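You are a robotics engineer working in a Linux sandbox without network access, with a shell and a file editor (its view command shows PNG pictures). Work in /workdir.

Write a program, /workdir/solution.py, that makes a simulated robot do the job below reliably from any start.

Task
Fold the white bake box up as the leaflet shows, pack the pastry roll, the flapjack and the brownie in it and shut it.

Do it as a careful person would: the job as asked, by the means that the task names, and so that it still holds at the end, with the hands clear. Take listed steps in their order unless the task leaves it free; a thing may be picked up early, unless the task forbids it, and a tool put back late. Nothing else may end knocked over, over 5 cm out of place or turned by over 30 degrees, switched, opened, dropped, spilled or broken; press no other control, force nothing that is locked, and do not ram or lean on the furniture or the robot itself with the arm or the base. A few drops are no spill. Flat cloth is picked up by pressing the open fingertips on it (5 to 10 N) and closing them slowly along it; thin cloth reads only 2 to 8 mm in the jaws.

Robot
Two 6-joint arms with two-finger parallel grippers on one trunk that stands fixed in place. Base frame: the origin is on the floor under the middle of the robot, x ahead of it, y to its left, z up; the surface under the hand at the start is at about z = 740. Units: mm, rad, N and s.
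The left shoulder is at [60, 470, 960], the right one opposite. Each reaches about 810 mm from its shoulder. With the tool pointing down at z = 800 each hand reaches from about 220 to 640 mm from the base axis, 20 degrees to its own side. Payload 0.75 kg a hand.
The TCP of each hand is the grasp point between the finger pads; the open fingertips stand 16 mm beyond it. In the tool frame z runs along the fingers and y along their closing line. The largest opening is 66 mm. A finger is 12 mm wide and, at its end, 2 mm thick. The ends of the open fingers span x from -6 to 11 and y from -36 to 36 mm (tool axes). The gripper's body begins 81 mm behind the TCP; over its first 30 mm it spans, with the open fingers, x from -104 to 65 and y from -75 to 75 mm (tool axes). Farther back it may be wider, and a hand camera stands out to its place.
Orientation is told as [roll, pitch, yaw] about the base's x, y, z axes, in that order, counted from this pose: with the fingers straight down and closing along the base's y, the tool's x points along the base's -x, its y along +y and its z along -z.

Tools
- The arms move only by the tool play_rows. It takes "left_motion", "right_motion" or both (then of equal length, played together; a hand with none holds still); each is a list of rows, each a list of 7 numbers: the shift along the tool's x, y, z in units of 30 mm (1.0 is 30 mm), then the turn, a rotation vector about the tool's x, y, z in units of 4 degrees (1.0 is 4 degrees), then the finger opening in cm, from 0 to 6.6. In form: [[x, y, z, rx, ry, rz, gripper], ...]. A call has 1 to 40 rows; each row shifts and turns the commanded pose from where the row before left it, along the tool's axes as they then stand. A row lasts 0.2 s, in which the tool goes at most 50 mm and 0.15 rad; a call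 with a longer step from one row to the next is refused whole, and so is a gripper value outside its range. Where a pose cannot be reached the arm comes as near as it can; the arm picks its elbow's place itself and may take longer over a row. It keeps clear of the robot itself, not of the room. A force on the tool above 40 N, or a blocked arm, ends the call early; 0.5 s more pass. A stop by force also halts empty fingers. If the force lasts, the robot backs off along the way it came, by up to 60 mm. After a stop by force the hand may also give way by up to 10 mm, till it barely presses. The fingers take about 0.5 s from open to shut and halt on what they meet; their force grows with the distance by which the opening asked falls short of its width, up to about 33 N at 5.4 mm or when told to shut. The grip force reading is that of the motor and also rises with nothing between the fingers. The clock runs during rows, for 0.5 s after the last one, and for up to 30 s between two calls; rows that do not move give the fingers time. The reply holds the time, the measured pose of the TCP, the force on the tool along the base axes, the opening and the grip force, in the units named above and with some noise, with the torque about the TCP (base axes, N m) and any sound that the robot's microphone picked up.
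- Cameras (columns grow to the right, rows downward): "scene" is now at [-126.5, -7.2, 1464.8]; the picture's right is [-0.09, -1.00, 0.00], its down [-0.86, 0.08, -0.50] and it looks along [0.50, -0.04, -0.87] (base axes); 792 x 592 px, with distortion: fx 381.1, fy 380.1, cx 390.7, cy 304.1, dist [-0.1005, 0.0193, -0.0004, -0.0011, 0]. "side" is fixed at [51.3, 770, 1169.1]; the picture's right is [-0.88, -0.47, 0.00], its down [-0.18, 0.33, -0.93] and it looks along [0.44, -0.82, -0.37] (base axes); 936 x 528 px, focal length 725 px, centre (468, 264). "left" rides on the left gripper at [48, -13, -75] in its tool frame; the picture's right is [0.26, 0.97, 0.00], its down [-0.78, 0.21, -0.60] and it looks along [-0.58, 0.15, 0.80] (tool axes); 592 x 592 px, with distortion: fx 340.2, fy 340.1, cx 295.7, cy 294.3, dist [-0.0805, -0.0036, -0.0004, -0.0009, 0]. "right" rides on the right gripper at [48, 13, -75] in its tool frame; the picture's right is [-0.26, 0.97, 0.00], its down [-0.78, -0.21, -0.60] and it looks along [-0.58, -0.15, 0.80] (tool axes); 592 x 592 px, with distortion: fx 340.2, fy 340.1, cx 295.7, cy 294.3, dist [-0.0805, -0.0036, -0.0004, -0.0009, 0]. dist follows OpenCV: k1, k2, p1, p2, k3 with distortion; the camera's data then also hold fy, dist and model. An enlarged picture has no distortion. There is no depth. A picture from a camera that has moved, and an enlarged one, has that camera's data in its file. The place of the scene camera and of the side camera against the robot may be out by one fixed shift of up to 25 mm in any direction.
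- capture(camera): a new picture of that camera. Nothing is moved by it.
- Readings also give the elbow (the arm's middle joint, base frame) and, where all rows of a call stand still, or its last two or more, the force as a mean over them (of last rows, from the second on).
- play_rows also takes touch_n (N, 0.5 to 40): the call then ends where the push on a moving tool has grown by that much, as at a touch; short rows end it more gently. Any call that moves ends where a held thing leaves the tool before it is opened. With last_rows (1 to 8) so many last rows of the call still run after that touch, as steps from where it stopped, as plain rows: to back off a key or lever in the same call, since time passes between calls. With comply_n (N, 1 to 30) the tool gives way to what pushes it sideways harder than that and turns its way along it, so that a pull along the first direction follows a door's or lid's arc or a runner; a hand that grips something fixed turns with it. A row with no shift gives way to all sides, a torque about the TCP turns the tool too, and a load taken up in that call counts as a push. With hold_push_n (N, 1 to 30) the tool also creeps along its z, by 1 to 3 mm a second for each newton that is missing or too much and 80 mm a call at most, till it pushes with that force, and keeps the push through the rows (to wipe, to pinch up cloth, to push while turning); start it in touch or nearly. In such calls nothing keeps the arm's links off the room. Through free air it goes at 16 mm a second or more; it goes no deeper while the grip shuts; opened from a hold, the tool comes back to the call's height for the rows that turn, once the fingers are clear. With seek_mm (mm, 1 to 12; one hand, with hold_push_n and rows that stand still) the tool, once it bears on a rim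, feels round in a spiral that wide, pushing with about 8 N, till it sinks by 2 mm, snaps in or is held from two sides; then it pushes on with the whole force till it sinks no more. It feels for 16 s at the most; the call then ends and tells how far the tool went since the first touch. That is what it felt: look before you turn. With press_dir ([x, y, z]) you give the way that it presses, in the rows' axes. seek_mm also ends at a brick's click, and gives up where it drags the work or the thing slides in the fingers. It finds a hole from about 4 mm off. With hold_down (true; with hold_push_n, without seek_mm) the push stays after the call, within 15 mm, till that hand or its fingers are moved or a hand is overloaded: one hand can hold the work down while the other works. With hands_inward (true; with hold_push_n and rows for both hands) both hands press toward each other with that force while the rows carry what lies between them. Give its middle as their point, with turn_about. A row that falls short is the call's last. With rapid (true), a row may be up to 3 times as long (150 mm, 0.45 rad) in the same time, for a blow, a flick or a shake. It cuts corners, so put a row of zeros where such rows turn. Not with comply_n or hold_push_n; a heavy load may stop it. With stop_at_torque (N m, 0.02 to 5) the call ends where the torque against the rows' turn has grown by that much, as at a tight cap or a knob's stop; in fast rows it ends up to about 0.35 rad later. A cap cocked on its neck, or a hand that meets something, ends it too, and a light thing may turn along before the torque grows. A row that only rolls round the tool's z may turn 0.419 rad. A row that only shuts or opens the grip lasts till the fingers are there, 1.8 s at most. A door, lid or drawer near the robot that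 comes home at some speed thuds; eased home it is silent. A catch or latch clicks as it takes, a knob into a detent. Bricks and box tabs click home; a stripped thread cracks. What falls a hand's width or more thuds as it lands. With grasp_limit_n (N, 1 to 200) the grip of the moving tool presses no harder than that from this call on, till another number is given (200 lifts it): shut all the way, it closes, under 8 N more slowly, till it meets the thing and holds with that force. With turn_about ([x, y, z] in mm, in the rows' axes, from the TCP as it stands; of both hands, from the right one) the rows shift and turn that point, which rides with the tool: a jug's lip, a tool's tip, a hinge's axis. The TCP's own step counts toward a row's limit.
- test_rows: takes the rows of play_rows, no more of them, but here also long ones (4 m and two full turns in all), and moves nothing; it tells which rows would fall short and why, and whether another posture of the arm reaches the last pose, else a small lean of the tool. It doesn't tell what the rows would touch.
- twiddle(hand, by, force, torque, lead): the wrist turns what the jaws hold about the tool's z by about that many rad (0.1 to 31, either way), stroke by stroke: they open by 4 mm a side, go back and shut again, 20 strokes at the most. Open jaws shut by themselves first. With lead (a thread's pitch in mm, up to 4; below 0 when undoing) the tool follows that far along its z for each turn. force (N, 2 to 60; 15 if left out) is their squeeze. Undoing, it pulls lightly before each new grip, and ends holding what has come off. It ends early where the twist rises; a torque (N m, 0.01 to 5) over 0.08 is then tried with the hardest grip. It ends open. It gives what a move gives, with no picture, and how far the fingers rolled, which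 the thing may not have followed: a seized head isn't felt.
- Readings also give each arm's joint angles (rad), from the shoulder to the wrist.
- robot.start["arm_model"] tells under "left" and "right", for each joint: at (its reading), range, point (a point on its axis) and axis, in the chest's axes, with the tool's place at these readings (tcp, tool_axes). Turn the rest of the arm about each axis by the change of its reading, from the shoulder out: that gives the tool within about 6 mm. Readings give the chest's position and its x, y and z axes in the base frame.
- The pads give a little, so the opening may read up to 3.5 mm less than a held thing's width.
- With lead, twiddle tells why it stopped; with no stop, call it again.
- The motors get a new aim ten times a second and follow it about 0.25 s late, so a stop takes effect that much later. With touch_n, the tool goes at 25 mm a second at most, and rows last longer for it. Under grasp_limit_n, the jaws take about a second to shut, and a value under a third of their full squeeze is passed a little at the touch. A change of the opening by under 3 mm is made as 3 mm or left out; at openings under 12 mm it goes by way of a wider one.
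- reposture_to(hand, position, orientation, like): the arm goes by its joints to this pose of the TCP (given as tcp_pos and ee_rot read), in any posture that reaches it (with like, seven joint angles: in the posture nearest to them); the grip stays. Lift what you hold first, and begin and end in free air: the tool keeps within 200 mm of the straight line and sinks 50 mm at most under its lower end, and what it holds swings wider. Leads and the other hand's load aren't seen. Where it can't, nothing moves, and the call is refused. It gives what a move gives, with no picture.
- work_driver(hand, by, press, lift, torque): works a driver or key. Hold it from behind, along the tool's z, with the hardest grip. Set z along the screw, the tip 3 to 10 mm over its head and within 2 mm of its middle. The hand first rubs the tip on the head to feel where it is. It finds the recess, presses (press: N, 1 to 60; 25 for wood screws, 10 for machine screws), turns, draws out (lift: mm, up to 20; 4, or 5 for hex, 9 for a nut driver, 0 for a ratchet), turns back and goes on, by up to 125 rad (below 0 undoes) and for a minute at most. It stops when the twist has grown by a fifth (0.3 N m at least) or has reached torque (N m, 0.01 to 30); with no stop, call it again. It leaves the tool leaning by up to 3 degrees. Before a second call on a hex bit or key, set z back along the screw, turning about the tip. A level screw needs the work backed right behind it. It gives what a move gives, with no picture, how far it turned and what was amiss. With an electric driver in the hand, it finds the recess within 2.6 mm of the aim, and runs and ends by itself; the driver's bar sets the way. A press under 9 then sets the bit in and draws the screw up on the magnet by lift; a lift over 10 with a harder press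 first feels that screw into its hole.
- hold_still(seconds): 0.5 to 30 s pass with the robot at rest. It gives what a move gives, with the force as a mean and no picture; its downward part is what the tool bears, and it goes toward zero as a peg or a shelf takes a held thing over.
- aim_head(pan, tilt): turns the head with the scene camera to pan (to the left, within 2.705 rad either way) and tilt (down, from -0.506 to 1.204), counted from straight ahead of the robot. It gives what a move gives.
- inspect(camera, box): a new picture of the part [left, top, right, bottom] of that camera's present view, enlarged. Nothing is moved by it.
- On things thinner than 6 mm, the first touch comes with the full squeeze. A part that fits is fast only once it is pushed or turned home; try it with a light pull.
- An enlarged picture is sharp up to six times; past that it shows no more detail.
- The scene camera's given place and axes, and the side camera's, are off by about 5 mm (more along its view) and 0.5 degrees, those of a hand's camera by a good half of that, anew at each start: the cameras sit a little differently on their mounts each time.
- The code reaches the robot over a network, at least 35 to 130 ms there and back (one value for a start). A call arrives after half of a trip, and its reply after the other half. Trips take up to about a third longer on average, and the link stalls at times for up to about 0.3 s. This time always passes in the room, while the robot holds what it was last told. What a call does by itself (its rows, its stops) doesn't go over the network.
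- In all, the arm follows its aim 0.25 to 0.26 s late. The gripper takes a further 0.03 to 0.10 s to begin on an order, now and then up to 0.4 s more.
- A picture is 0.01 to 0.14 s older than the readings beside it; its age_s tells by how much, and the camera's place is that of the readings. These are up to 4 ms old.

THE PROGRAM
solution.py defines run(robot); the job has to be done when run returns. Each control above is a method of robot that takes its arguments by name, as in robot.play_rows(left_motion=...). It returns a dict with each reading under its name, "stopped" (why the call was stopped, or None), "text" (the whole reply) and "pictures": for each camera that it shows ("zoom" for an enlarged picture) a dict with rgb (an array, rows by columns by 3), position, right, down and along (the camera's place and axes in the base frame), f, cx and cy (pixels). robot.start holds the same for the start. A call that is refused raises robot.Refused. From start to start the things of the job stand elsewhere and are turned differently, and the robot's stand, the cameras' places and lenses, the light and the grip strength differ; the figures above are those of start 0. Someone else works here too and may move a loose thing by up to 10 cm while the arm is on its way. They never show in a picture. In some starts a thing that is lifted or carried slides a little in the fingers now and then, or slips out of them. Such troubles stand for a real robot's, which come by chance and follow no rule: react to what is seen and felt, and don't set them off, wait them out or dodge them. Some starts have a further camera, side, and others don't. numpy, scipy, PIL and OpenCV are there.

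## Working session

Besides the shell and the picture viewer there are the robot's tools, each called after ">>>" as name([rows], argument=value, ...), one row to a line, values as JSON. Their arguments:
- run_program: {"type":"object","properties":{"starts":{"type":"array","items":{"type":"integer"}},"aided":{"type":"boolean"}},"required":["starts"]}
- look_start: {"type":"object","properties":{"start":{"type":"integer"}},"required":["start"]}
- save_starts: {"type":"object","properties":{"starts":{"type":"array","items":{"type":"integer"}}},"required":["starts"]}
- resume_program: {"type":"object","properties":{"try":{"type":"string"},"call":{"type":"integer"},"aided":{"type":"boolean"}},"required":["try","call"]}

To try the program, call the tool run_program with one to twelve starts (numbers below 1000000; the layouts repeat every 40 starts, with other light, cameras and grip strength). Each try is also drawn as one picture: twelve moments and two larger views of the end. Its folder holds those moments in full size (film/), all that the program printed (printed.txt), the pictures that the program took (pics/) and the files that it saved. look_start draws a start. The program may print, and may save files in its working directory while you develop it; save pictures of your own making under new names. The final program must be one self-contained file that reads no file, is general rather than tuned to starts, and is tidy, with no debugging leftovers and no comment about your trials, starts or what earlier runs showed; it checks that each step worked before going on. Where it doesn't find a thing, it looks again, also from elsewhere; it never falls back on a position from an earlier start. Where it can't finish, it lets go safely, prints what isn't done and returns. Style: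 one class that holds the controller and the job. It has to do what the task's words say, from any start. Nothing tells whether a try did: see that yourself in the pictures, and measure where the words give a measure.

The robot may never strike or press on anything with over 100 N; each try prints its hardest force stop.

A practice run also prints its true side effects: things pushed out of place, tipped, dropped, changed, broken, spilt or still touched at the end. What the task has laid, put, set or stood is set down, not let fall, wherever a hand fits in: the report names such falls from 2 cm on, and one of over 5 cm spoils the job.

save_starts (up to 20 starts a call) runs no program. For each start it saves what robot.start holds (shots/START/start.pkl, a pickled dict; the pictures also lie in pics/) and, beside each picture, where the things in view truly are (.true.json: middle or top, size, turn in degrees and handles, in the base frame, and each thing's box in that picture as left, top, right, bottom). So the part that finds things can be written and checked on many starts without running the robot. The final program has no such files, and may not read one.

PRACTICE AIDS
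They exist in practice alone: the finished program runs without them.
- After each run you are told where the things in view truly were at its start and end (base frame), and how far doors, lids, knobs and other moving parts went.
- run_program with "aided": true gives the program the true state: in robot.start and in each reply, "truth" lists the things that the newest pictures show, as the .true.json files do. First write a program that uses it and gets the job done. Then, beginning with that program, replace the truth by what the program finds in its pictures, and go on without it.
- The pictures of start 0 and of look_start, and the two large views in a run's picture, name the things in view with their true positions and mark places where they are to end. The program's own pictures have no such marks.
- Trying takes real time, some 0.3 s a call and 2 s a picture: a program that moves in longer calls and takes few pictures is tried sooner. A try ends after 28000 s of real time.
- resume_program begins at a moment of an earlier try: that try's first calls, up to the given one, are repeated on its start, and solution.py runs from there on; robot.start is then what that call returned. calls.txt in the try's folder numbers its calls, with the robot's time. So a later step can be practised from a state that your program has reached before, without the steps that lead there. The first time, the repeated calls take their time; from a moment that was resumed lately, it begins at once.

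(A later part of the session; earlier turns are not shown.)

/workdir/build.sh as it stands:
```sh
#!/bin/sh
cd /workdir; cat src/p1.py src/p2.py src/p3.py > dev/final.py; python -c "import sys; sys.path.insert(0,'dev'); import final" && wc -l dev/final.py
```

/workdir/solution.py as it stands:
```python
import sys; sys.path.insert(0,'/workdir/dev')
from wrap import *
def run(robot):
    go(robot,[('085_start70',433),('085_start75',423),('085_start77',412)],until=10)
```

```bash
cd /workdir && for d in runs/085_*; do echo == $d; grep -n "bear_down<\|seat_front\|push<bear" $d/log.txt | tail -7 | cut -c1-150; done 2>/dev/null | head -110
```

```text
== runs/085_start42
333:[500]     ~push<bear_down: box 364,-121,-1 err 4,-1,0.4 to90 in89 | r 0,70,54 lag -0,0,-1 w0 g19
334:[501]     ~push<bear_down: box 364,-121,-1 err 4,-1,0.4 | r 0,70,54 lag -0,-0,-1 w0 g18
336:[504]     ~push<bear_down: box 365,-120,-1 err 2,-2,0.6 | r 0,69,53 lag 0,0,0 w0 g0
== runs/085_start44
346:[506]     ~push<bear_down: box 359,-122,-0 err 2,-2,-0.1 TILT1 to81 in99 | r 66,72,54 lag 0,1,0 w0 g26
359:[529]     ~push<bear_down: box 359,-122,-1 err 2,-3,0.2 to86 in93 | r -0,70,54 lag 1,-1,-1 w0 g26
360:[530]     ~push<bear_down: box 359,-122,-1 err 2,-3,0.2 to90 in89 | r -0,70,54 lag 1,-1,-2 w0 g25
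361:[531]     ~push<bear_down: box 359,-122,-1 err 2,-3,0.2 | r -0,70,54 lag 1,-1,-2 w0 g25
== runs/085_start70
345:[523]     ~push<bear_down: box 372,-132,-1 err -8,3,1.0 to76 in104 | r 66,72,54 lag 1,3,1 w0 g23
346:[524]     ~push<bear_down: box 372,-132,-1 err -8,3,1.0 to78 in103 | r 66,72,54 lag 1,3,0 w0 g23
349:[527]     ~push<bear_down: box 372,-132,-1 err -8,4,1.1 to81 in100 | r 64,76,55 lag -0,-0,-0 w0 g0
362:[550]     ~push<bear_down: box 372,-132,-1 err -8,1,0.3 to86 in93 | r -0,70,54 lag -0,1,-0 w0 g26
363:[551]     ~push<bear_down: box 372,-132,-1 err -8,1,0.3 to89 in90 | r -0,70,54 lag 0,1,-0 w0 g26
364:[552]     ~push<bear_down: box 372,-132,-1 err -8,1,0.3 | r -0,70,54 lag -0,1,-1 w0 g26
== runs/085_start71
321:[465]     ~push<bear_down: box 367,-123,-1 err -1,-0,0.2 TILT1 | r 66,72,54 lag 0,0,3 w0 g26
322:[466]     ~push<bear_down: box 367,-123,-1 err -1,-0,0.3 TILT1 to72 in109 | r 66,72,54 lag 0,-0,3 w0 g26
324:[467]     ~push<bear_down: box 366,-123,-1 err -1,-1,0.4 TILT1 to80 in100 | r 66,72,54 lag 0,-1,1 w0 g26
337:[489]     ~push<bear_down: box 367,-123,-1 err 1,0,0.0 to88 in91 RS89 | r -0,69,54 lag -0,0,0 w0 g26
338:[490]     ~push<bear_down: box 367,-123,-1 err 1,0,0.0 | r -0,69,54 lag 0,-0,-0 w0 g25
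339:[491]     ~push<bear_down: box 367,-123,-1 err 1,0,0.0 | r -0,69,54 lag 0,-0,-0 w0 g25
== runs/085_start72
325:[483]     ~push<bear_down: box 375,-114,0 err -11,-6,-0.6 TILT1 to82 in99 | r 66,72,54 lag 0,-0,-0 w0 g26
338:[506]     ~push<bear_down: box 376,-115,0 err -10,-5,-1.0 fr90 to90 in89 | r 0,69,54 lag 1,-1,-2 w0 g26
339:[507]     ~push<bear_down: box 376,-115,0 err -10,-5,-1.0 | r 0,69,54 lag 0,-1,-2 w0 g26
340:[508]     ~push<bear_down: box 376,-115,0 err -9,-5,-1.0 | r 0,69,54 lag 0,-1,-2 w0 g26
== runs/085_start73
325:[482]     ~push<bear_down: box 364,-122,0 err -0,-3,0.2 to81 in100 | r 66,72,54 lag 2,-0,-0 w0 g26
338:[504]     ~push<bear_down: box 365,-123,-0 err 3,-2,-0.2 to84 in95 | r 0,69,54 lag -1,-1,-1 w0 g24
339:[505]     ~push<bear_down: box 365,-123,-0 err 3,-2,-0.2 to90 in89 | r 0,69,54 lag -1,-2,-1 w0 g23
340:[506]     ~push<bear_down: box 365,-123,-0 err 3,-2,-0.2 fr90 | r 0,69,54 lag -1,-2,-1 w0 g24
== runs/085_start74
343:[511]     ~push<bear_down: box 373,-123,-1 err -5,2,0.0 to90 in89 | r 0,69,54 lag -0,0,-1 w0 g26
344:[512]     ~push<bear_down: box 373,-123,-1 err -5,2,0.0 | r 0,69,54 lag 0,0,-1 w0 g26
345:[513]     ~push<bear_down: box 373,-123,-1 err -5,2,0.0 | r 0,69,54 lag 0,-0,-1 w0 g26
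== runs/085_start75
392:[576]     ~push<bear_down: box 371,-112,0 err -5,-6,-0.2 TILT1 to81 in100 | r 66,72,54 lag 1,1,0 w0 g17
405:[599]     ~push<bear_down: box 372,-111,0 err -0,-3,-0.2 to89 in90 | r 0,70,54 lag -1,-2,-1 w0 g17
406:[600]     ~push<bear_down: box 372,-111,0 err -0,-3,-0.2 | r 0,70,54 lag -1,-2,-2 w0 g17
407:[601]     ~push<bear_down: box 372,-111,0 err -0,-3,-0.2 to91 in88 LFE90 | r 0,70,54 lag -0,-2,-2 w0 g16
== runs/085_start76
373:[551]     ~push<bear_down: box 368,-123,-0 err -6,-1,-0.5 to89 in90 | r 0,70,54 lag -1,-1,-1 w0 g25
374:[552]     ~push<bear_down: box 368,-123,-0 err -6,-1,-0.5 | r 0,70,54 lag -2,-2,-2 w0 g25
375:[553]     ~push<bear_down: box 368,-123,-0 err -6,-1,-0.5 fr90 | r 0,70,54 lag -1,-2,-2 w0 g25
== runs/085_start77
342:[506]     ~push<bear_down: box 376,-117,-1 err -9,-4,0.3 TILT1 to81 in99 | r 66,72,54 lag -1,-0,-0 w0 g18
355:[529]     ~push<bear_down: box 377,-117,-1 err -8,-1,-0.6 to85 in94 | r -0,69,54 lag -1,0,-1 w0 g17
356:[530]     ~push<bear_down: box 377,-117,-1 err -8,-1,-0.6 fr90 to89 in90 RFE91 | r -0,69,54 lag -0,-1,-1 w0 g18
357:[531]     ~push<bear_down: box 377,-117,-1 err -8,-1,-0.6 | r -0,69,54 lag -0,-0,-2 w0 g18
== runs/085_start78
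332:[486]     ~push<bear_down: box 373,-116,0 err -4,-3,0.0 TILT1 to82 in99 | r 66,72,54 lag 0,1,1 w0 g25
345:[508]     ~push<bear_down: box 373,-116,-0 err -2,-4,-0.3 to86 in93 | r -0,69,54 lag -1,-0,-1 w0 g26
346:[509]     ~push<bear_down: box 373,-116,-0 err -2,-4,-0.3 to90 in89 | r -0,69,54 lag -0,-1,-1 w0 g26
347:[510]     ~push<bear_down: box 373,-116,-0 err -2,-4,-0.3 | r -0,69,54 lag -1,-0,-1 w0 g26
== runs/085_start79
310:[465]     ~push<bear_down: box 369,-118,1 err -2,-4,-1.1 to85 in94 | r 0,70,54 lag -0,-1,1 w0 g25
311:[466]     ~push<bear_down: box 369,-118,1 err -2,-4,-1.1 to90 in90 | r 0,70,54 lag -0,-1,0 w0 g25
312:[467]     ~push<bear_down: box 369,-118,1 err -2,-4,-1.1 | r 0,70,54 lag -0,-1,-0 w0 g26
```

```bash
cd /workdir && python - <<'E'
import sys; sys.path.insert(0,'dev'); from sub import sub
sub('p3',"(11, 14, 16), lambda: False)","(11, 14.5), lambda: False)")
E
./build.sh && cp dev/final.py solution.py && cp dev/final.py dev/final_089.py && awk 'length>120' solution.py | wc -l && grep -n "open(\|pickle\|import " solution.py
```

```text
1741 dev/final.py
0
7:import itertools
8:import re
10:import cv2
11:import numpy as np
12:from scipy.optimize import least_squares, minimize
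13:from scipy.spatial.transform import Rotation
```

>>> run_program(starts=[100,101,102,103,104,105,106,107,108,109,110,111])

```text
start 100: the program ran to its end; ended at 2433 s after 1116 calls; force stops 0; side effects: none; picture: runs/089_start100/film.png
truly, at the start (base frame, mm): white bake box middle [393.0, -145.0, 741.0], turned 176.0 degrees; pastry roll middle [448.0, 216.0, 758.0], turned 140.0 degrees; white bake box inside top [393.0, -146.0, 743.0], turned 176.0 degrees; flapjack middle [501.0, 270.0, 755.0], turned 131.0 degrees; brownie middle [555.0, 326.0, 756.0], turned 144.0 degrees; white bake box right front ear middle [283.0, -37.0, 741.0], turned to -0.0 degrees (shut 90.0, open 0.0); white bake box right side middle [276.0, -137.0, 741.0], turned to 0.0 degrees (shut 90.0, open 0.0); white bake box front wall middle [400.0, -45.0, 741.0], turned to -0.0 degrees (shut 90.0, open 0.0); white bake box wall top middle [402.0, -16.0, 741.0], turned to -0.0 degrees (shut 90.0, open 0.0); white bake box inner wall middle [404.0, 12.0, 741.0], turned to -0.0 degrees (shut 90.0, open 0.0); baking sheet middle [501.0, 270.0, 744.0], turned 136.0 degrees; white bake box right back ear middle [270.0, -236.0, 741.0], turned to 0.0 degrees (shut 90.0, open 0.0); white bake box back wall middle [387.0, -244.0, 741.0], turned to -0.0 degrees (shut 90.0, open 0.0); white bake box left front ear middle [517.0, -53.0, 741.0], turned to -0.0 degrees (shut 90.0, open 0.0); white bake box left side middle [510.0, -153.0, 741.0], turned to 0.0 degrees (shut 90.0, open 0.0); white bake box right lid wing middle [274.0, -335.0, 741.0], turned to 0.0 degrees (shut 90.0, open 0.0)
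truly, at the end (base frame, mm): white bake box middle [359.0, -137.0, 741.0], turned -161.0 degrees; pastry roll middle [301.0, -163.0, 757.0], turned 113.0 degrees; white bake box inside top [359.0, -139.0, 743.0], turned -161.0 degrees; flapjack middle [413.0, -123.0, 754.0], turned 103.0 degrees; brownie middle [362.0, -147.0, 755.0], turned 109.0 degrees; orange t-shirt middle [534.0, 554.0, 775.0], its own corners (two of the hem, then the upper outer ends) [[594.0, 578.0, 741.0], [543.0, 531.0, 741.0], [428.0, 565.0, 741.0], [510.0, 593.0, 741.0]], the middle of its top edge [518.0, 575.0, 817.0], 17% lying open; lens cloth middle [487.0, -776.0, 756.0], its own corners [[459.0, -702.0, 741.0], [467.0, -783.0, 741.0], [551.0, -892.0, 741.0], [429.0, -802.0, 741.0]], 24% lying open; baking sheet middle [501.0, 270.0, 744.0], turned 136.0 degrees; white bake box right back ear middle [321.0, -225.0, 767.0], turned to 89.4 degrees (shut 90.0, open 0.0); white bake box back wall middle [383.0, -209.0, 767.0], turned to 87.6 degrees (shut 90.0, open 0.0); white bake box right lid wing middle [277.0, -169.0, 772.0], turned to 87.9 degrees (shut 90.0, open 0.0); white bake box right side middle [272.0, -167.0, 767.0], turned to 89.4 degrees (shut 90.0, open 0.0); white bake box left back ear middle [441.0, -184.0, 767.0], turned to 89.4 degrees (shut 90.0, open 0.0)
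truly, parts that move: white bake box right front ear turns from 90 (shut) to 0 (open) degrees: -0 at the start, -6.8 to 141.6 on the way, 89.6 at the end; white bake box right side turns from 90 (shut) to 0 (open) degrees: 0 at the start, 0 to 139.4 on the way, 89.4 at the end; white bake box front wall turns from 90 (shut) to 0 (open) degrees: -0 at the start, -2.6 to 94.2 on the way, 89.4 at the end; white bake box wall top turns from 90 (shut) to 0 (open) degrees: -0 at the start, -0.5 to 94.3 on the way, 88.5 at the end; white bake box inner wall turns from 90 (shut) to 0 (open) degrees: -0 at the start, -1.1 to 110.1 on the way, 90.7 at the end; white bake box right back ear turns from 90 (shut) to 0 (open) degrees: 0 at the start, -6.8 to 152.4 on the way, 89.4 at the end; white bake box back wall turns from 90 (shut) to 0 (open) degrees: -0 at the start, -1 to 90.5 on the way, 87.6 at the end; white bake box left front ear turns from 90 (shut) to 0 (open) degrees: -0 at the start, -14.4 to 140.9 on the way, 89.6 at the end
done: find the flat box
done: measure the right arm
done: draw the box near
done: fold up the nearer side
done: turn the box square
done: measure both arms
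done: fold up the other side
done: fold in the right ears
done: fold in the left ears
done: raise the front wall
done: lock the front wall
done: fold the right wing
done: fold the left wing
done: fold the flap
done: raise the back wall
done: pack the pastry roll
done: pack the flapjack
done: pack the brownie
done: shut the lid

start 101: the program ran to its end; ended at 2356 s after 978 calls; force stops 0; side effects: none; picture: runs/089_start101/film.png
truly, at the start (base frame, mm): white bake box middle [461.0, -171.0, 741.0], turned 177.0 degrees; pastry roll middle [465.0, 99.0, 758.0], turned -151.0 degrees; white bake box inside top [461.0, -173.0, 743.0], turned 177.0 degrees; flapjack middle [433.0, 167.0, 755.0], turned -160.0 degrees; brownie middle [400.0, 237.0, 756.0], turned -147.0 degrees; baking sheet middle [433.0, 167.0, 744.0], turned -155.0 degrees; white bake box right side middle [344.0, -165.0, 741.0], turned to 0.0 degrees (shut 90.0, open 0.0); white bake box right front ear middle [349.0, -65.0, 741.0], turned to -0.0 degrees (shut 90.0, open 0.0); white bake box right back ear middle [339.0, -264.0, 741.0], turned to 0.0 degrees (shut 90.0, open 0.0); white bake box inner wall middle [469.0, -14.0, 741.0], turned to -0.0 degrees (shut 90.0, open 0.0); white bake box wall top middle [467.0, -42.0, 741.0], turned to -0.0 degrees (shut 90.0, open 0.0); white bake box front wall middle [466.0, -71.0, 741.0], turned to -0.0 degrees (shut 90.0, open 0.0); white bake box back wall middle [456.0, -271.0, 741.0], turned to -0.0 degrees (shut 90.0, open 0.0); orange t-shirt middle [584.0, 454.0, 775.0], its own corners (two of the hem, then the upper outer ends) [[644.0, 479.0, 741.0], [593.0, 431.0, 741.0], [478.0, 465.0, 741.0], [559.0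, 493.0, 741.0]], the middle of its top edge [568.0, 475.0, 817.0], 17% lying open; white bake box right lid wing middle [345.0, -363.0, 741.0], turned to 0.0 degrees (shut 90.0, open 0.0); white bake box lid middle [451.0, -365.0, 741.0], turned to 0.0 degrees (shut 90.0, open 0.0)
truly, at the end (base frame, mm): white bake box middle [362.0, -138.0, 741.0], turned -163.0 degrees; pastry roll middle [310.0, -170.0, 757.0], turned 115.0 degrees; white bake box inside top [363.0, -140.0, 743.0], turned -163.0 degrees; flapjack middle [414.0, -131.0, 754.0], turned 103.0 degrees; brownie middle [363.0, -138.0, 755.0], turned -163.0 degrees; orange t-shirt middle [584.0, 454.0, 775.0], its own corners (two of the hem, then the upper outer ends) [[644.0, 479.0, 741.0], [593.0, 431.0, 741.0], [478.0, 465.0, 741.0], [559.0, 493.0, 741.0]], the middle of its top edge [568.0, 475.0, 817.0], 17% lying open; white bake box right back ear middle [323.0, -224.0, 767.0], turned to 89.4 degrees (shut 90.0, open 0.0); white bake box back wall middle [384.0, -210.0, 767.0], turned to 87.6 degrees (shut 90.0, open 0.0); baking sheet middle [433.0, 167.0, 744.0], turned -155.0 degrees; white bake box right lid wing middle [280.0, -168.0, 772.0], turned to 87.9 degrees (shut 90.0, open 0.0); white bake box right side middle [274.0, -165.0, 767.0], turned to 89.5 degrees (shut 90.0, open 0.0); white bake box left back ear middle [443.0, -187.0, 767.0], turned to 89.4 degrees (shut 90.0, open 0.0)
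truly, parts that move: white bake box right side turns from 90 (shut) to 0 (open) degrees: 0 at the start, 0 to 140.9 on the way, 89.5 at the end; white bake box right front ear turns from 90 (shut) to 0 (open) degrees: -0 at the start, -9.7 to 141.6 on the way, 89.6 at the end; white bake box right back ear turns from 90 (shut) to 0 (open) degrees: 0 at the start, -10 to 152.2 on the way, 89.4 at the end; white bake box inner wall turns from 90 (shut) to 0 (open) degrees: -0 at the start, -0 to 109.4 on the way, 89.6 at the end; white bake box wall top turns from 90 (shut) to 0 (open) degrees: -0 at the start, -0.5 to 97.3 on the way, 89.6 at the end; white bake box front wall turns from 90 (shut) to 0 (open) degrees: -0 at the start, -1.2 to 93.8 on the way, 89.4 at the end; white bake box back wall turns from 90 (shut) to 0 (open) degrees: -0 at the start, -0.9 to 90.5 on the way, 87.6 at the end; white bake box right lid wing turns from 90 (shut) to 0 (open) degrees: 0 at the start, 0 to 155.1 on the way, 87.9 at the end
done: find the flat box
done: measure the right arm
done: draw the box near
done: fold up the nearer side
done: turn the box square
done: measure both arms
done: fold up the other side
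done: fold in the right ears
done: fold in the left ears
done: raise the front wall
done: lock the front wall
done: fold the right wing
done: fold the left wing
done: fold the flap
done: raise the back wall
done: pack the pastry roll
done: pack the flapjack
done: pack the brownie
done: shut the lid

start 102: the program ran to its end; ended at 2393 s after 1070 calls; force stops 0; side effects: none; picture: runs/089_start102/film.png
truly, at the start (base frame, mm): white bake box middle [452.0, -207.0, 741.0], turned -177.0 degrees; pastry roll middle [402.0, 203.0, 758.0], turned 13.0 degrees; white bake box inside top [452.0, -209.0, 743.0], turned -177.0 degrees; flapjack middle [414.0, 129.0, 755.0], turned 4.0 degrees; brownie middle [426.0, 52.0, 756.0], turned 17.0 degrees; white bake box right side middle [335.0, -213.0, 741.0], turned to 0.0 degrees (shut 90.0, open 0.0); white bake box back wall middle [457.0, -306.0, 741.0], turned to -0.0 degrees (shut 90.0, open 0.0); white bake box right back ear middle [340.0, -312.0, 741.0], turned to 0.0 degrees (shut 90.0, open 0.0); white bake box front wall middle [446.0, -107.0, 741.0], turned to -0.0 degrees (shut 90.0, open 0.0); white bake box right front ear middle [330.0, -113.0, 741.0], turned to -0.0 degrees (shut 90.0, open 0.0); white bake box wall top middle [445.0, -78.0, 741.0], turned to -0.0 degrees (shut 90.0, open 0.0); white bake box left side middle [569.0, -201.0, 741.0], turned to 0.0 degrees (shut 90.0, open 0.0); white bake box inner wall middle [443.0, -50.0, 741.0], turned to -0.0 degrees (shut 90.0, open 0.0); white bake box left back ear middle [574.0, -300.0, 741.0], turned to 0.0 degrees (shut 90.0, open 0.0); white bake box lid middle [462.0, -401.0, 741.0], turned to 0.0 degrees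 (shut 90.0, open 0.0); white bake box left front ear middle [563.0, -101.0, 741.0], turned to -0.0 degrees (shut 90.0, open 0.0)
truly, at the end (base frame, mm): white bake box middle [364.0, -137.0, 741.0], turned -161.0 degrees; pastry roll middle [306.0, -157.0, 757.0], turned -67.0 degrees; white bake box inside top [365.0, -139.0, 743.0], turned -161.0 degrees; flapjack middle [418.0, -127.0, 754.0], turned -75.0 degrees; brownie middle [364.0, -140.0, 755.0], turned 18.0 degrees; orange t-shirt middle [584.0, 454.0, 775.0], its own corners (two of the hem, then the upper outer ends) [[644.0, 478.0, 741.0], [593.0, 431.0, 741.0], [478.0, 465.0, 741.0], [560.0, 493.0, 741.0]], the middle of its top edge [568.0, 475.0, 817.0], 17% lying open; white bake box right back ear middle [327.0, -225.0, 767.0], turned to 89.5 degrees (shut 90.0, open 0.0); white bake box back wall middle [388.0, -208.0, 767.0], turned to 87.6 degrees (shut 90.0, open 0.0); white bake box right lid wing middle [283.0, -169.0, 771.0], turned to 88.7 degrees (shut 90.0, open 0.0); white bake box right side middle [277.0, -166.0, 767.0], turned to 89.5 degrees (shut 90.0, open 0.0); baking sheet middle [414.0, 129.0, 744.0], turned 9.0 degrees; white bake box left back ear middle [447.0, -184.0, 767.0], turned to 89.5 degrees (shut 90.0, open 0.0)
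truly, parts that move: white bake box right side turns from 90 (shut) to 0 (open) degrees: 0 at the start, 0 to 140.1 on the way, 89.5 at the end; white bake box back wall turns from 90 (shut) to 0 (open) degrees: -0 at the start, -0.9 to 90.5 on the way, 87.6 at the end; white bake box right back ear turns from 90 (shut) to 0 (open) degrees: 0 at the start, -8.2 to 152.1 on the way, 89.5 at the end; white bake box front wall turns from 90 (shut) to 0 (open) degrees: -0 at the start, -2.4 to 94.2 on the way, 89.4 at the end; white bake box right front ear turns from 90 (shut) to 0 (open) degrees: -0 at the start, -8 to 138.9 on the way, 89.6 at the end; white bake box wall top turns from 90 (shut) to 0 (open) degrees: -0 at the start, -0.4 to 97.6 on the way, 88.8 at the end; white bake box left side turns from 90 (shut) to 0 (open) degrees: 0 at the start, 0 to 141.5 on the way, 89.5 at the end; white bake box inner wall turns from 90 (shut) to 0 (open) degrees: -0 at the start, -1.1 to 109.1 on the way, 90.4 at the end
done: find the flat box
done: measure the right arm
done: draw the box near
done: fold up the nearer side
done: turn the box square
done: measure both arms
done: fold up the other side
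done: fold in the right ears
done: fold in the left ears
done: raise the front wall
done: lock the front wall
done: fold the right wing
done: fold the left wing
done: fold the flap
done: raise the back wall
done: pack the pastry roll
done: pack the flapjack
done: pack the brownie
done: shut the lid

start 103: the program ran to its end; ended at 2215 s after 946 calls; force stops 0; side effects: none; picture: runs/089_start103/film.png
truly, at the start (base frame, mm): white bake box middle [437.0, -331.0, 741.0], turned 146.0 degrees; pastry roll middle [341.0, 65.0, 758.0], turned 132.0 degrees; white bake box inside top [436.0, -332.0, 743.0], turned 146.0 degrees; flapjack middle [400.0, 111.0, 755.0], turned 123.0 degrees; brownie middle [461.0, 159.0, 756.0], turned 136.0 degrees; baking sheet middle [400.0, 111.0, 744.0], turned 128.0 degrees; white bake box right side middle [339.0, -266.0, 741.0], turned to 0.0 degrees (shut 90.0, open 0.0); white bake box right front ear middle [395.0, -183.0, 741.0], turned to -0.0 degrees (shut 90.0, open 0.0); white bake box front wall middle [492.0, -248.0, 741.0], turned to -0.0 degrees (shut 90.0, open 0.0); white bake box right back ear middle [284.0, -348.0, 741.0], turned to 0.0 degrees (shut 90.0, open 0.0); white bake box wall top middle [508.0, -224.0, 741.0], turned to -0.0 degrees (shut 90.0, open 0.0); white bake box inner wall middle [524.0, -200.0, 741.0], turned to -0.0 degrees (shut 90.0, open 0.0); white bake box back wall middle [381.0, -414.0, 741.0], turned to -0.0 degrees (shut 90.0, open 0.0); white bake box right lid wing middle [238.0, -436.0, 741.0], turned to 0.0 degrees (shut 90.0, open 0.0); white bake box left side middle [534.0, -396.0, 741.0], turned to 0.0 degrees (shut 90.0, open 0.0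); white bake box left front ear middle [590.0, -313.0, 741.0], turned to -0.0 degrees (shut 90.0, open 0.0)
truly, at the end (base frame, mm): white bake box middle [367.0, -133.0, 741.0], turned -160.0 degrees; pastry roll middle [312.0, -160.0, 757.0], turned 116.0 degrees; white bake box inside top [368.0, -135.0, 743.0], turned -160.0 degrees; flapjack middle [419.0, -119.0, 754.0], turned 107.0 degrees; brownie middle [369.0, -144.0, 755.0], turned 110.0 degrees; orange t-shirt middle [584.0, 404.0, 775.0], its own corners (two of the hem, then the upper outer ends) [[644.0, 429.0, 741.0], [593.0, 381.0, 741.0], [478.0, 415.0, 741.0], [559.0, 443.0, 741.0]], the middle of its top edge [568.0, 425.0, 817.0], 17% lying open; white bake box right back ear middle [332.0, -222.0, 767.0], turned to 89.4 degrees (shut 90.0, open 0.0); white bake box back wall middle [393.0, -204.0, 767.0], turned to 87.5 degrees (shut 90.0, open 0.0); white bake box right lid wing middle [286.0, -167.0, 773.0], turned to 87.8 degrees (shut 90.0, open 0.0); white bake box right side middle [281.0, -165.0, 767.0], turned to 89.2 degrees (shut 90.0, open 0.0)
truly, parts that move: white bake box right side turns from 90 (shut) to 0 (open) degrees: 0 at the start, 0 to 140.9 on the way, 89.2 at the end; white bake box right front ear turns from 90 (shut) to 0 (open) degrees: -0 at the start, -9.7 to 142.7 on the way, 89.6 at the end; white bake box front wall turns from 90 (shut) to 0 (open) degrees: -0 at the start, -1.4 to 95.5 on the way, 89.4 at the end; white bake box right back ear turns from 90 (shut) to 0 (open) degrees: 0 at the start, -10 to 152.8 on the way, 89.4 at the end; white bake box wall top turns from 90 (shut) to 0 (open) degrees: -0 at the start, -0.5 to 97.5 on the way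, 88.9 at the end; white bake box inner wall turns from 90 (shut) to 0 (open) degrees: -0 at the start, -0 to 109.9 on the way, 90.3 at the end; white bake box back wall turns from 90 (shut) to 0 (open) degrees: -0 at the start, -0.9 to 90.5 on the way, 87.5 at the end; white bake box right lid wing turns from 90 (shut) to 0 (open) degrees: 0 at the start, 0 to 161.8 on the way, 87.8 at the end
done: find the flat box
done: measure the right arm
done: draw the box near
done: fold up the nearer side
done: turn the box square
done: measure both arms
done: fold up the other side
done: fold in the right ears
done: fold in the left ears
done: raise the front wall
done: lock the front wall
done: fold the right wing
done: fold the left wing
done: fold the flap
done: raise the back wall
done: pack the pastry roll
done: pack the flapjack
done: pack the brownie
trying again, as the lid does not give way
done: shut the lid

start 104: the program ran to its end; ended at 2227 s after 950 calls; force stops 0; side effects: none; picture: runs/089_start104/film.png
truly, at the start (base frame, mm): white bake box middle [451.0, -47.0, 741.0], turned 163.0 degrees; pastry roll middle [467.0, 327.0, 758.0], turned -75.0 degrees; white bake box inside top [451.0, -49.0, 743.0], turned 163.0 degrees; flapjack middle [394.0, 313.0, 755.0], turned -84.0 degrees; brownie middle [317.0, 298.0, 756.0], turned -71.0 degrees; white bake box right side middle [339.0, -13.0, 741.0], turned to 0.0 degrees (shut 90.0, open 0.0); white bake box right front ear middle [369.0, 82.0, 741.0], turned to -0.0 degrees (shut 90.0, open 0.0); white bake box right back ear middle [311.0, -108.0, 741.0], turned to 0.0 degrees (shut 90.0, open 0.0); white bake box front wall middle [480.0, 48.0, 741.0], turned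 to -0.0 degrees (shut 90.0, open 0.0); white bake box back wall middle [422.0, -143.0, 741.0], turned to -0.0 degrees (shut 90.0, open 0.0); white bake box wall top middle [489.0, 76.0, 741.0], turned to -0.0 degrees (shut 90.0, open 0.0); white bake box right lid wing middle [292.0, -205.0, 741.0], turned to 0.0 degrees (shut 90.0, open 0.0); white bake box inner wall middle [497.0, 103.0, 741.0], turned to -0.0 degrees (shut 90.0, open 0.0); baking sheet middle [394.0, 313.0, 744.0], turned -79.0 degrees; white bake box lid middle [395.0, -233.0, 741.0], turned to 0.0 degrees (shut 90.0, open 0.0); white bake box left side middle [564.0, -82.0, 741.0], turned to 0.0 degrees (shut 90.0, open 0.0)
truly, at the end (base frame, mm): white bake box middle [372.0, -141.0, 741.0], turned -162.0 degrees; pastry roll middle [318.0, -167.0, 757.0], turned -64.0 degrees; white bake box inside top [373.0, -143.0, 743.0], turned -162.0 degrees; flapjack middle [427.0, -132.0, 754.0], turned -78.0 degrees; brownie middle [372.0, -148.0, 755.0], turned -73.0 degrees; baking sheet middle [394.0, 313.0, 744.0], turned -79.0 degrees; orange t-shirt middle [534.0, 604.0, 775.0], its own corners (two of the hem, then the upper outer ends) [[593.0, 629.0, 741.0], [543.0, 581.0, 741.0], [428.0, 615.0, 741.0], [509.0, 643.0, 741.0]], the middle of its top edge [518.0, 625.0, 817.0], 17% lying open; lens cloth middle [487.0, -726.0, 756.0], its own corners [[459.0, -651.0, 741.0], [468.0, -732.0, 741.0], [552.0, -842.0, 741.0], [429.0, -752.0, 741.0]], 24% lying open; white bake box right back ear middle [334.0, -228.0, 767.0], turned to 89.4 degrees (shut 90.0, open 0.0); white bake box back wall middle [395.0, -212.0, 767.0], turned to 87.5 degrees (shut 90.0, open 0.0); white bake box right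 lid wing middle [290.0, -172.0, 772.0], turned to 87.9 degrees (shut 90.0, open 0.0); white bake box right side middle [285.0, -169.0, 767.0], turned to 89.4 degrees (shut 90.0, open 0.0); white bake box left back ear middle [454.0, -189.0, 767.0], turned to 89.4 degrees (shut 90.0, open 0.0)
truly, parts that move: white bake box right side turns from 90 (shut) to 0 (open) degrees: 0 at the start, 0 to 139.5 on the way, 89.4 at the end; white bake box right front ear turns from 90 (shut) to 0 (open) degrees: -0 at the start, -6.7 to 141.6 on the way, 89.6 at the end; white bake box right back ear turns from 90 (shut) to 0 (open) degrees: 0 at the start, -6.9 to 151.8 on the way, 89.4 at the end; white bake box front wall turns from 90 (shut) to 0 (open) degrees: -0 at the start, -0.8 to 95.2 on the way, 89.4 at the end; white bake box back wall turns from 90 (shut) to 0 (open) degrees: -0 at the start, -0.8 to 90.5 on the way, 87.5 at the end; white bake box wall top turns from 90 (shut) to 0 (open) degrees: -0 at the start, -0.4 to 97.5 on the way, 88.5 at the end; white bake box right lid wing turns from 90 (shut) to 0 (open) degrees: 0 at the start, 0 to 159.9 on the way, 87.9 at the end; white bake box inner wall turns from 90 (shut) to 0 (open) degrees: -0 at the start, -1.4 to 107.6 on the way, 90.7 at the end
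done: find the flat box
done: measure the right arm
done: draw the box near
done: fold up the nearer side
done: turn the box square
done: measure both arms
done: fold up the other side
done: fold in the right ears
done: fold in the left ears
done: raise the front wall
done: lock the front wall
done: fold the right wing
done: fold the left wing
done: fold the flap
done: raise the back wall
done: pack the pastry roll
done: pack the flapjack
done: pack the brownie
done: shut the lid

start 105: the program ran to its end; ended at 2140 s after 977 calls; force stops 0; side effects: none; picture: runs/089_start105/film.png
truly, at the start (base frame, mm): white bake box middle [492.0, -260.0, 741.0], turned -153.0 degrees; pastry roll middle [656.0, 133.0, 758.0], turned -103.0 degrees; white bake box inside top [493.0, -262.0, 743.0], turned -153.0 degrees; flapjack middle [584.0, 154.0, 755.0], turned -112.0 degrees; brownie middle [509.0, 176.0, 756.0], turned -99.0 degrees; white bake box right front ear middle [343.0, -223.0, 741.0], turned to -0.0 degrees (shut 90.0, open 0.0); white bake box front wall middle [447.0, -171.0, 741.0], turned to -0.0 degrees (shut 90.0, open 0.0); white bake box right side middle [387.0, -313.0, 741.0], turned to 0.0 degrees (shut 90.0, open 0.0); white bake box wall top middle [434.0, -145.0, 741.0], turned to -0.0 degrees (shut 90.0, open 0.0); white bake box inner wall middle [422.0, -120.0, 741.0], turned to -0.0 degrees (shut 90.0, open 0.0); white bake box right back ear middle [432.0, -402.0, 741.0], turned to 0.0 degrees (shut 90.0, open 0.0); white bake box left front ear middle [552.0, -118.0, 741.0], turned to -0.0 degrees (shut 90.0, open 0.0); white bake box back wall middle [537.0, -349.0, 741.0], turned to -0.0 degrees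 (shut 90.0, open 0.0); white bake box left side middle [597.0, -208.0, 741.0], turned to 0.0 degrees (shut 90.0, open 0.0); white bake box left back ear middle [641.0, -297.0, 741.0], turned to 0.0 degrees (shut 90.0, open 0.0); white bake box right lid wing middle [486.0, -484.0, 741.0], turned to 0.0 degrees (shut 90.0, open 0.0)
truly, at the end (base frame, mm): white bake box middle [362.0, -135.0, 741.0], turned -162.0 degrees; pastry roll middle [326.0, -156.0, 757.0], turned -72.0 degrees; white bake box inside top [362.0, -137.0, 743.0], turned -162.0 degrees; flapjack middle [655.0, 141.0, 755.0], turned -101.0 degrees; brownie middle [510.0, 176.0, 756.0], turned -99.0 degrees; white bake box lid flap middle [435.0, -360.0, 863.0], turned to 49.6 degrees (shut 90.0, open 0.0); white bake box right lid wing middle [332.0, -321.0, 824.0], turned to 93.5 degrees (shut 90.0, open 0.0); white bake box lid middle [416.0, -302.0, 806.0], turned to 0.1 degrees (shut 90.0, open 0.0); orange t-shirt middle [634.0, 454.0, 775.0], its own corners (two of the hem, then the upper outer ends) [[694.0, 479.0, 741.0], [643.0, 432.0, 741.0], [528.0, 465.0, 741.0], [609.0, 493.0, 741.0]], the middle of its top edge [618.0, 475.0, 817.0], 17% lying open; white bake box left lid wing middle [497.0, -268.0, 824.0], turned to 89.6 degrees (shut 90.0, open 0.0); white bake box right back ear middle [324.0, -222.0, 767.0], turned to 88.9 degrees (shut 90.0, open 0.0); white bake box back wall middle [392.0, -226.0, 755.0], turned to 32.2 degrees (shut 90.0, open 0.0)
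truly, parts that move: white bake box right front ear turns from 90 (shut) to 0 (open) degrees: -0 at the start, -1.9 to 141.5 on the way, 89.6 at the end; white bake box front wall turns from 90 (shut) to 0 (open) degrees: -0 at the start, -0.7 to 96.2 on the way, 89.4 at the end; white bake box right side turns from 90 (shut) to 0 (open) degrees: 0 at the start, 0 to 135 on the way, 89.2 at the end; white bake box wall top turns from 90 (shut) to 0 (open) degrees: -0 at the start, -0.5 to 97.5 on the way, 90.4 at the end; white bake box inner wall turns from 90 (shut) to 0 (open) degrees: -0 at the start, -1.1 to 108.4 on the way, 88.8 at the end; white bake box right back ear turns from 90 (shut) to 0 (open) degrees: 0 at the start, -1.8 to 151.6 on the way, 88.9 at the end; white bake box left front ear turns from 90 (shut) to 0 (open) degrees: -0 at the start, -2.8 to 141.1 on the way, 89.6 at the end; white bake box back wall turns from 90 (shut) to 0 (open) degrees: -0 at the start, -0.9 to 71.3 on the way, 32.2 at the end
done: find the flat box
done: measure the right arm
done: draw the box near
done: fold up the nearer side
done: turn the box square
done: measure both arms
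done: fold up the other side
done: fold in the right ears
done: fold in the left ears
done: raise the front wall
done: lock the front wall
done: fold the right wing
done: fold the left wing
done: fold the flap
done: raise the back wall
done: pack the pastry roll
trying again, as stopped in row 4 (left hand): the held thing left the tool; the commanded pose is now the measured one
trying again, as it has slipped out of the fingers
trying again, as stopped in row 4 (left hand): the held thing left the tool; the commanded pose is now the measured one
trying again, as stopped in row 4 (left hand): the held thing left the tool; the commanded pose is now the measured one
trying again, as stopped in row 4 (left hand): the held thing left the tool; the commanded pose is now the measured one
stopped, as 6 tries did not do it; not done: pack the flapjack, pack the brownie, shut the lid

start 106: the program ran to its end; ended at 2225 s after 976 calls; force stops 0; side effects: none; picture: runs/089_start106/film.png
truly, at the start (base frame, mm): white bake box middle [441.0, -85.0, 741.0], turned 145.0 degrees; pastry roll middle [388.0, 193.0, 758.0], turned 113.0 degrees; white bake box inside top [440.0, -87.0, 743.0], turned 145.0 degrees; flapjack middle [459.0, 218.0, 755.0], turned 104.0 degrees; brownie middle [532.0, 243.0, 756.0], turned 117.0 degrees; white bake box right back ear middle [288.0, -101.0, 741.0], turned to 0.0 degrees (shut 90.0, open 0.0); white bake box right side middle [345.0, -19.0, 741.0], turned to 0.0 degrees (shut 90.0, open 0.0); white bake box back wall middle [384.0, -168.0, 741.0], turned to -0.0 degrees (shut 90.0, open 0.0); white bake box right lid wing middle [241.0, -187.0, 741.0], turned to 0.0 degrees (shut 90.0, open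 0.0); white bake box lid middle [331.0, -245.0, 741.0], turned to 0.0 degrees (shut 90.0, open 0.0); white bake box right front ear middle [402.0, 63.0, 741.0], turned to -0.0 degrees (shut 90.0, open 0.0); white bake box front wall middle [498.0, -3.0, 741.0], turned to -0.0 degrees (shut 90.0, open 0.0); white bake box left back ear middle [481.0, -234.0, 741.0], turned to 0.0 degrees (shut 90.0, open 0.0); white bake box left side middle [537.0, -152.0, 741.0], turned to 0.0 degrees (shut 90.0, open 0.0); white bake box wall top middle [514.0, 20.0, 741.0], turned to -0.0 degrees (shut 90.0, open 0.0); baking sheet middle [459.0, 218.0, 744.0], turned 109.0 degrees
truly, at the end (base frame, mm): white bake box middle [356.0, -143.0, 741.0], turned -161.0 degrees; pastry roll middle [302.0, -167.0, 757.0], turned 116.0 degrees; white bake box inside top [357.0, -144.0, 743.0], turned -161.0 degrees; flapjack middle [411.0, -132.0, 754.0], turned 103.0 degrees; brownie middle [357.0, -149.0, 755.0], turned 108.0 degrees; orange t-shirt middle [584.0, 554.0, 775.0], its own corners (two of the hem, then the upper outer ends) [[644.0, 578.0, 741.0], [593.0, 531.0, 741.0], [478.0, 565.0, 741.0], [560.0, 593.0, 741.0]], the middle of its top edge [568.0, 575.0, 817.0], 17% lying open; lens cloth middle [537.0, -776.0, 756.0], its own corners [[509.0, -702.0, 741.0], [517.0, -783.0, 741.0], [601.0, -892.0, 741.0], [479.0, -802.0, 741.0]], 24% lying open; baking sheet middle [459.0, 218.0, 744.0], turned 109.0 degrees; white bake box right back ear middle [319.0, -230.0, 767.0], turned to 89.4 degrees (shut 90.0, open 0.0); white bake box back wall middle [380.0, -214.0, 767.0], turned to 87.3 degrees (shut 90.0, open 0.0); white bake box right lid wing middle [275.0, -173.0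, 777.0], turned to 90.1 degrees (shut 90.0, open 0.0); white bake box right side middle [269.0, -172.0, 767.0], turned to 89.2 degrees (shut 90.0, open 0.0); white bake box left back ear middle [439.0, -190.0, 767.0], turned to 89.4 degrees (shut 90.0, open 0.0)
truly, parts that move: white bake box right back ear turns from 90 (shut) to 0 (open) degrees: 0 at the start, -9.2 to 152.7 on the way, 89.4 at the end; white bake box right side turns from 90 (shut) to 0 (open) degrees: 0 at the start, 0 to 140.6 on the way, 89.2 at the end; white bake box back wall turns from 90 (shut) to 0 (open) degrees: -0 at the start, -1.2 to 90.5 on the way, 87.3 at the end; white bake box right lid wing turns from 90 (shut) to 0 (open) degrees: 0 at the start, 0 to 156.1 on the way, 90.1 at the end; white bake box lid turns from 90 (shut) to 0 (open) degrees: 0 at the start, -0.3 to 89.8 on the way, 89.8 at the end; white bake box right front ear turns from 90 (shut) to 0 (open) degrees: -0 at the start, -9 to 141.7 on the way, 89.6 at the end; white bake box front wall turns from 90 (shut) to 0 (open) degrees: -0 at the start, -1 to 95 on the way, 89.4 at the end; white bake box left back ear turns from 90 (shut) to 0 (open) degrees: 0 at the start, -7.9 to 152.4 on the way, 89.4 at the end
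done: find the flat box
done: measure the right arm
done: draw the box near
done: fold up the nearer side
done: turn the box square
done: measure both arms
done: fold up the other side
done: fold in the right ears
done: fold in the left ears
done: raise the front wall
done: lock the front wall
done: fold the right wing
done: fold the left wing
done: fold the flap
done: raise the back wall
done: pack the pastry roll
done: pack the flapjack
done: pack the brownie
done: shut the lid

start 107: the program ran to its end; ended at 2218 s after 954 calls; force stops 0; side effects: none; picture: runs/089_start107/film.png
truly, at the start (base frame, mm): white bake box middle [490.0, -186.0, 741.0], turned 175.0 degrees; pastry roll middle [451.0, 93.0, 758.0], turned -76.0 degrees; white bake box inside top [490.0, -188.0, 743.0], turned 175.0 degrees; flapjack middle [377.0, 80.0, 755.0], turned -85.0 degrees; brownie middle [300.0, 67.0, 756.0], turned -72.0 degrees; white bake box right side middle [374.0, -175.0, 741.0], turned to 0.0 degrees (shut 90.0, open 0.0); white bake box right back ear middle [364.0, -274.0, 741.0], turned to 0.0 degrees (shut 90.0, open 0.0); white bake box back wall middle [481.0, -286.0, 741.0], turned to -0.0 degrees (shut 90.0, open 0.0); baking sheet middle [377.0, 80.0, 744.0], turned -80.0 degrees; white bake box right front ear middle [383.0, -76.0, 741.0], turned to -0.0 degrees (shut 90.0, open 0.0); white bake box right lid wing middle [366.0, -373.0, 741.0], turned to 0.0 degrees (shut 90.0, open 0.0); white bake box front wall middle [500.0, -87.0, 741.0], turned to -0.0 degrees (shut 90.0, open 0.0); white bake box lid middle [472.0, -380.0, 741.0], turned to 0.0 degrees (shut 90.0, open 0.0); white bake box wall top middle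 [502.0, -58.0, 741.0], turned to -0.0 degrees (shut 90.0, open 0.0); white bake box left side middle [607.0, -197.0, 741.0], turned to 0.0 degrees (shut 90.0, open 0.0); white bake box inner wall middle [505.0, -30.0, 741.0], turned to -0.0 degrees (shut 90.0, open 0.0)
truly, at the end (base frame, mm): white bake box middle [367.0, -135.0, 741.0], turned -161.0 degrees; pastry roll middle [313.0, -164.0, 757.0], turned -64.0 degrees; white bake box inside top [367.0, -136.0, 743.0], turned -161.0 degrees; flapjack middle [420.0, -127.0, 754.0], turned -76.0 degrees; brownie middle [367.0, -142.0, 755.0], turned -70.0 degrees; orange t-shirt middle [584.0, 454.0, 775.0], its own corners (two of the hem, then the upper outer ends) [[644.0, 479.0, 741.0], [593.0, 431.0, 741.0], [478.0, 465.0, 741.0], [559.0, 493.0, 741.0]], the middle of its top edge [568.0, 475.0, 817.0], 17% lying open; white bake box right back ear middle [331.0, -223.0, 767.0], turned to 89.7 degrees (shut 90.0, open 0.0); white bake box back wall middle [392.0, -206.0, 767.0], turned to 88.1 degrees (shut 90.0, open 0.0); white bake box right lid wing middle [285.0, -167.0, 774.0], turned to 87.8 degrees (shut 90.0, open 0.0); white bake box right side middle [280.0, -165.0, 767.0], turned to 89.2 degrees (shut 90.0, open 0.0); lens cloth middle [537.0, -876.0, 756.0], its own corners [[509.0, -801.0, 741.0], [518.0, -882.0, 741.0], [602.0, -992.0, 741.0], [479.0, -902.0, 741.0]], 24% lying open; white bake box left back ear middle [450.0, -181.0, 767.0], turned to 89.8 degrees (shut 90.0, open 0.0)
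truly, parts that move: white bake box right side turns from 90 (shut) to 0 (open) degrees: 0 at the start, 0 to 140.4 on the way, 89.2 at the end; white bake box right back ear turns from 90 (shut) to 0 (open) degrees: 0 at the start, -8.9 to 152.4 on the way, 89.7 at the end; white bake box back wall turns from 90 (shut) to 0 (open) degrees: -0 at the start, -1 to 90.5 on the way, 88.1 at the end; white bake box right front ear turns from 90 (shut) to 0 (open) degrees: -0 at the start, -8.6 to 146.2 on the way, 89.6 at the end; white bake box right lid wing turns from 90 (shut) to 0 (open) degrees: 0 at the start, 0 to 153.5 on the way, 87.8 at the end; white bake box front wall turns from 90 (shut) to 0 (open) degrees: -0 at the start, -2.1 to 100.4 on the way, 89.4 at the end; white bake box lid turns from 90 (shut) to 0 (open) degrees: 0 at the start, -0.5 to 91.3 on the way, 91.3 at the end; white bake box wall top turns from 90 (shut) to 0 (open) degrees: -0 at the start, -0.4 to 89.3 on the way, 86.7 at the end
done: find the flat box
done: measure the right arm
done: draw the box near
done: fold up the nearer side
done: turn the box square
done: measure both arms
done: fold up the other side
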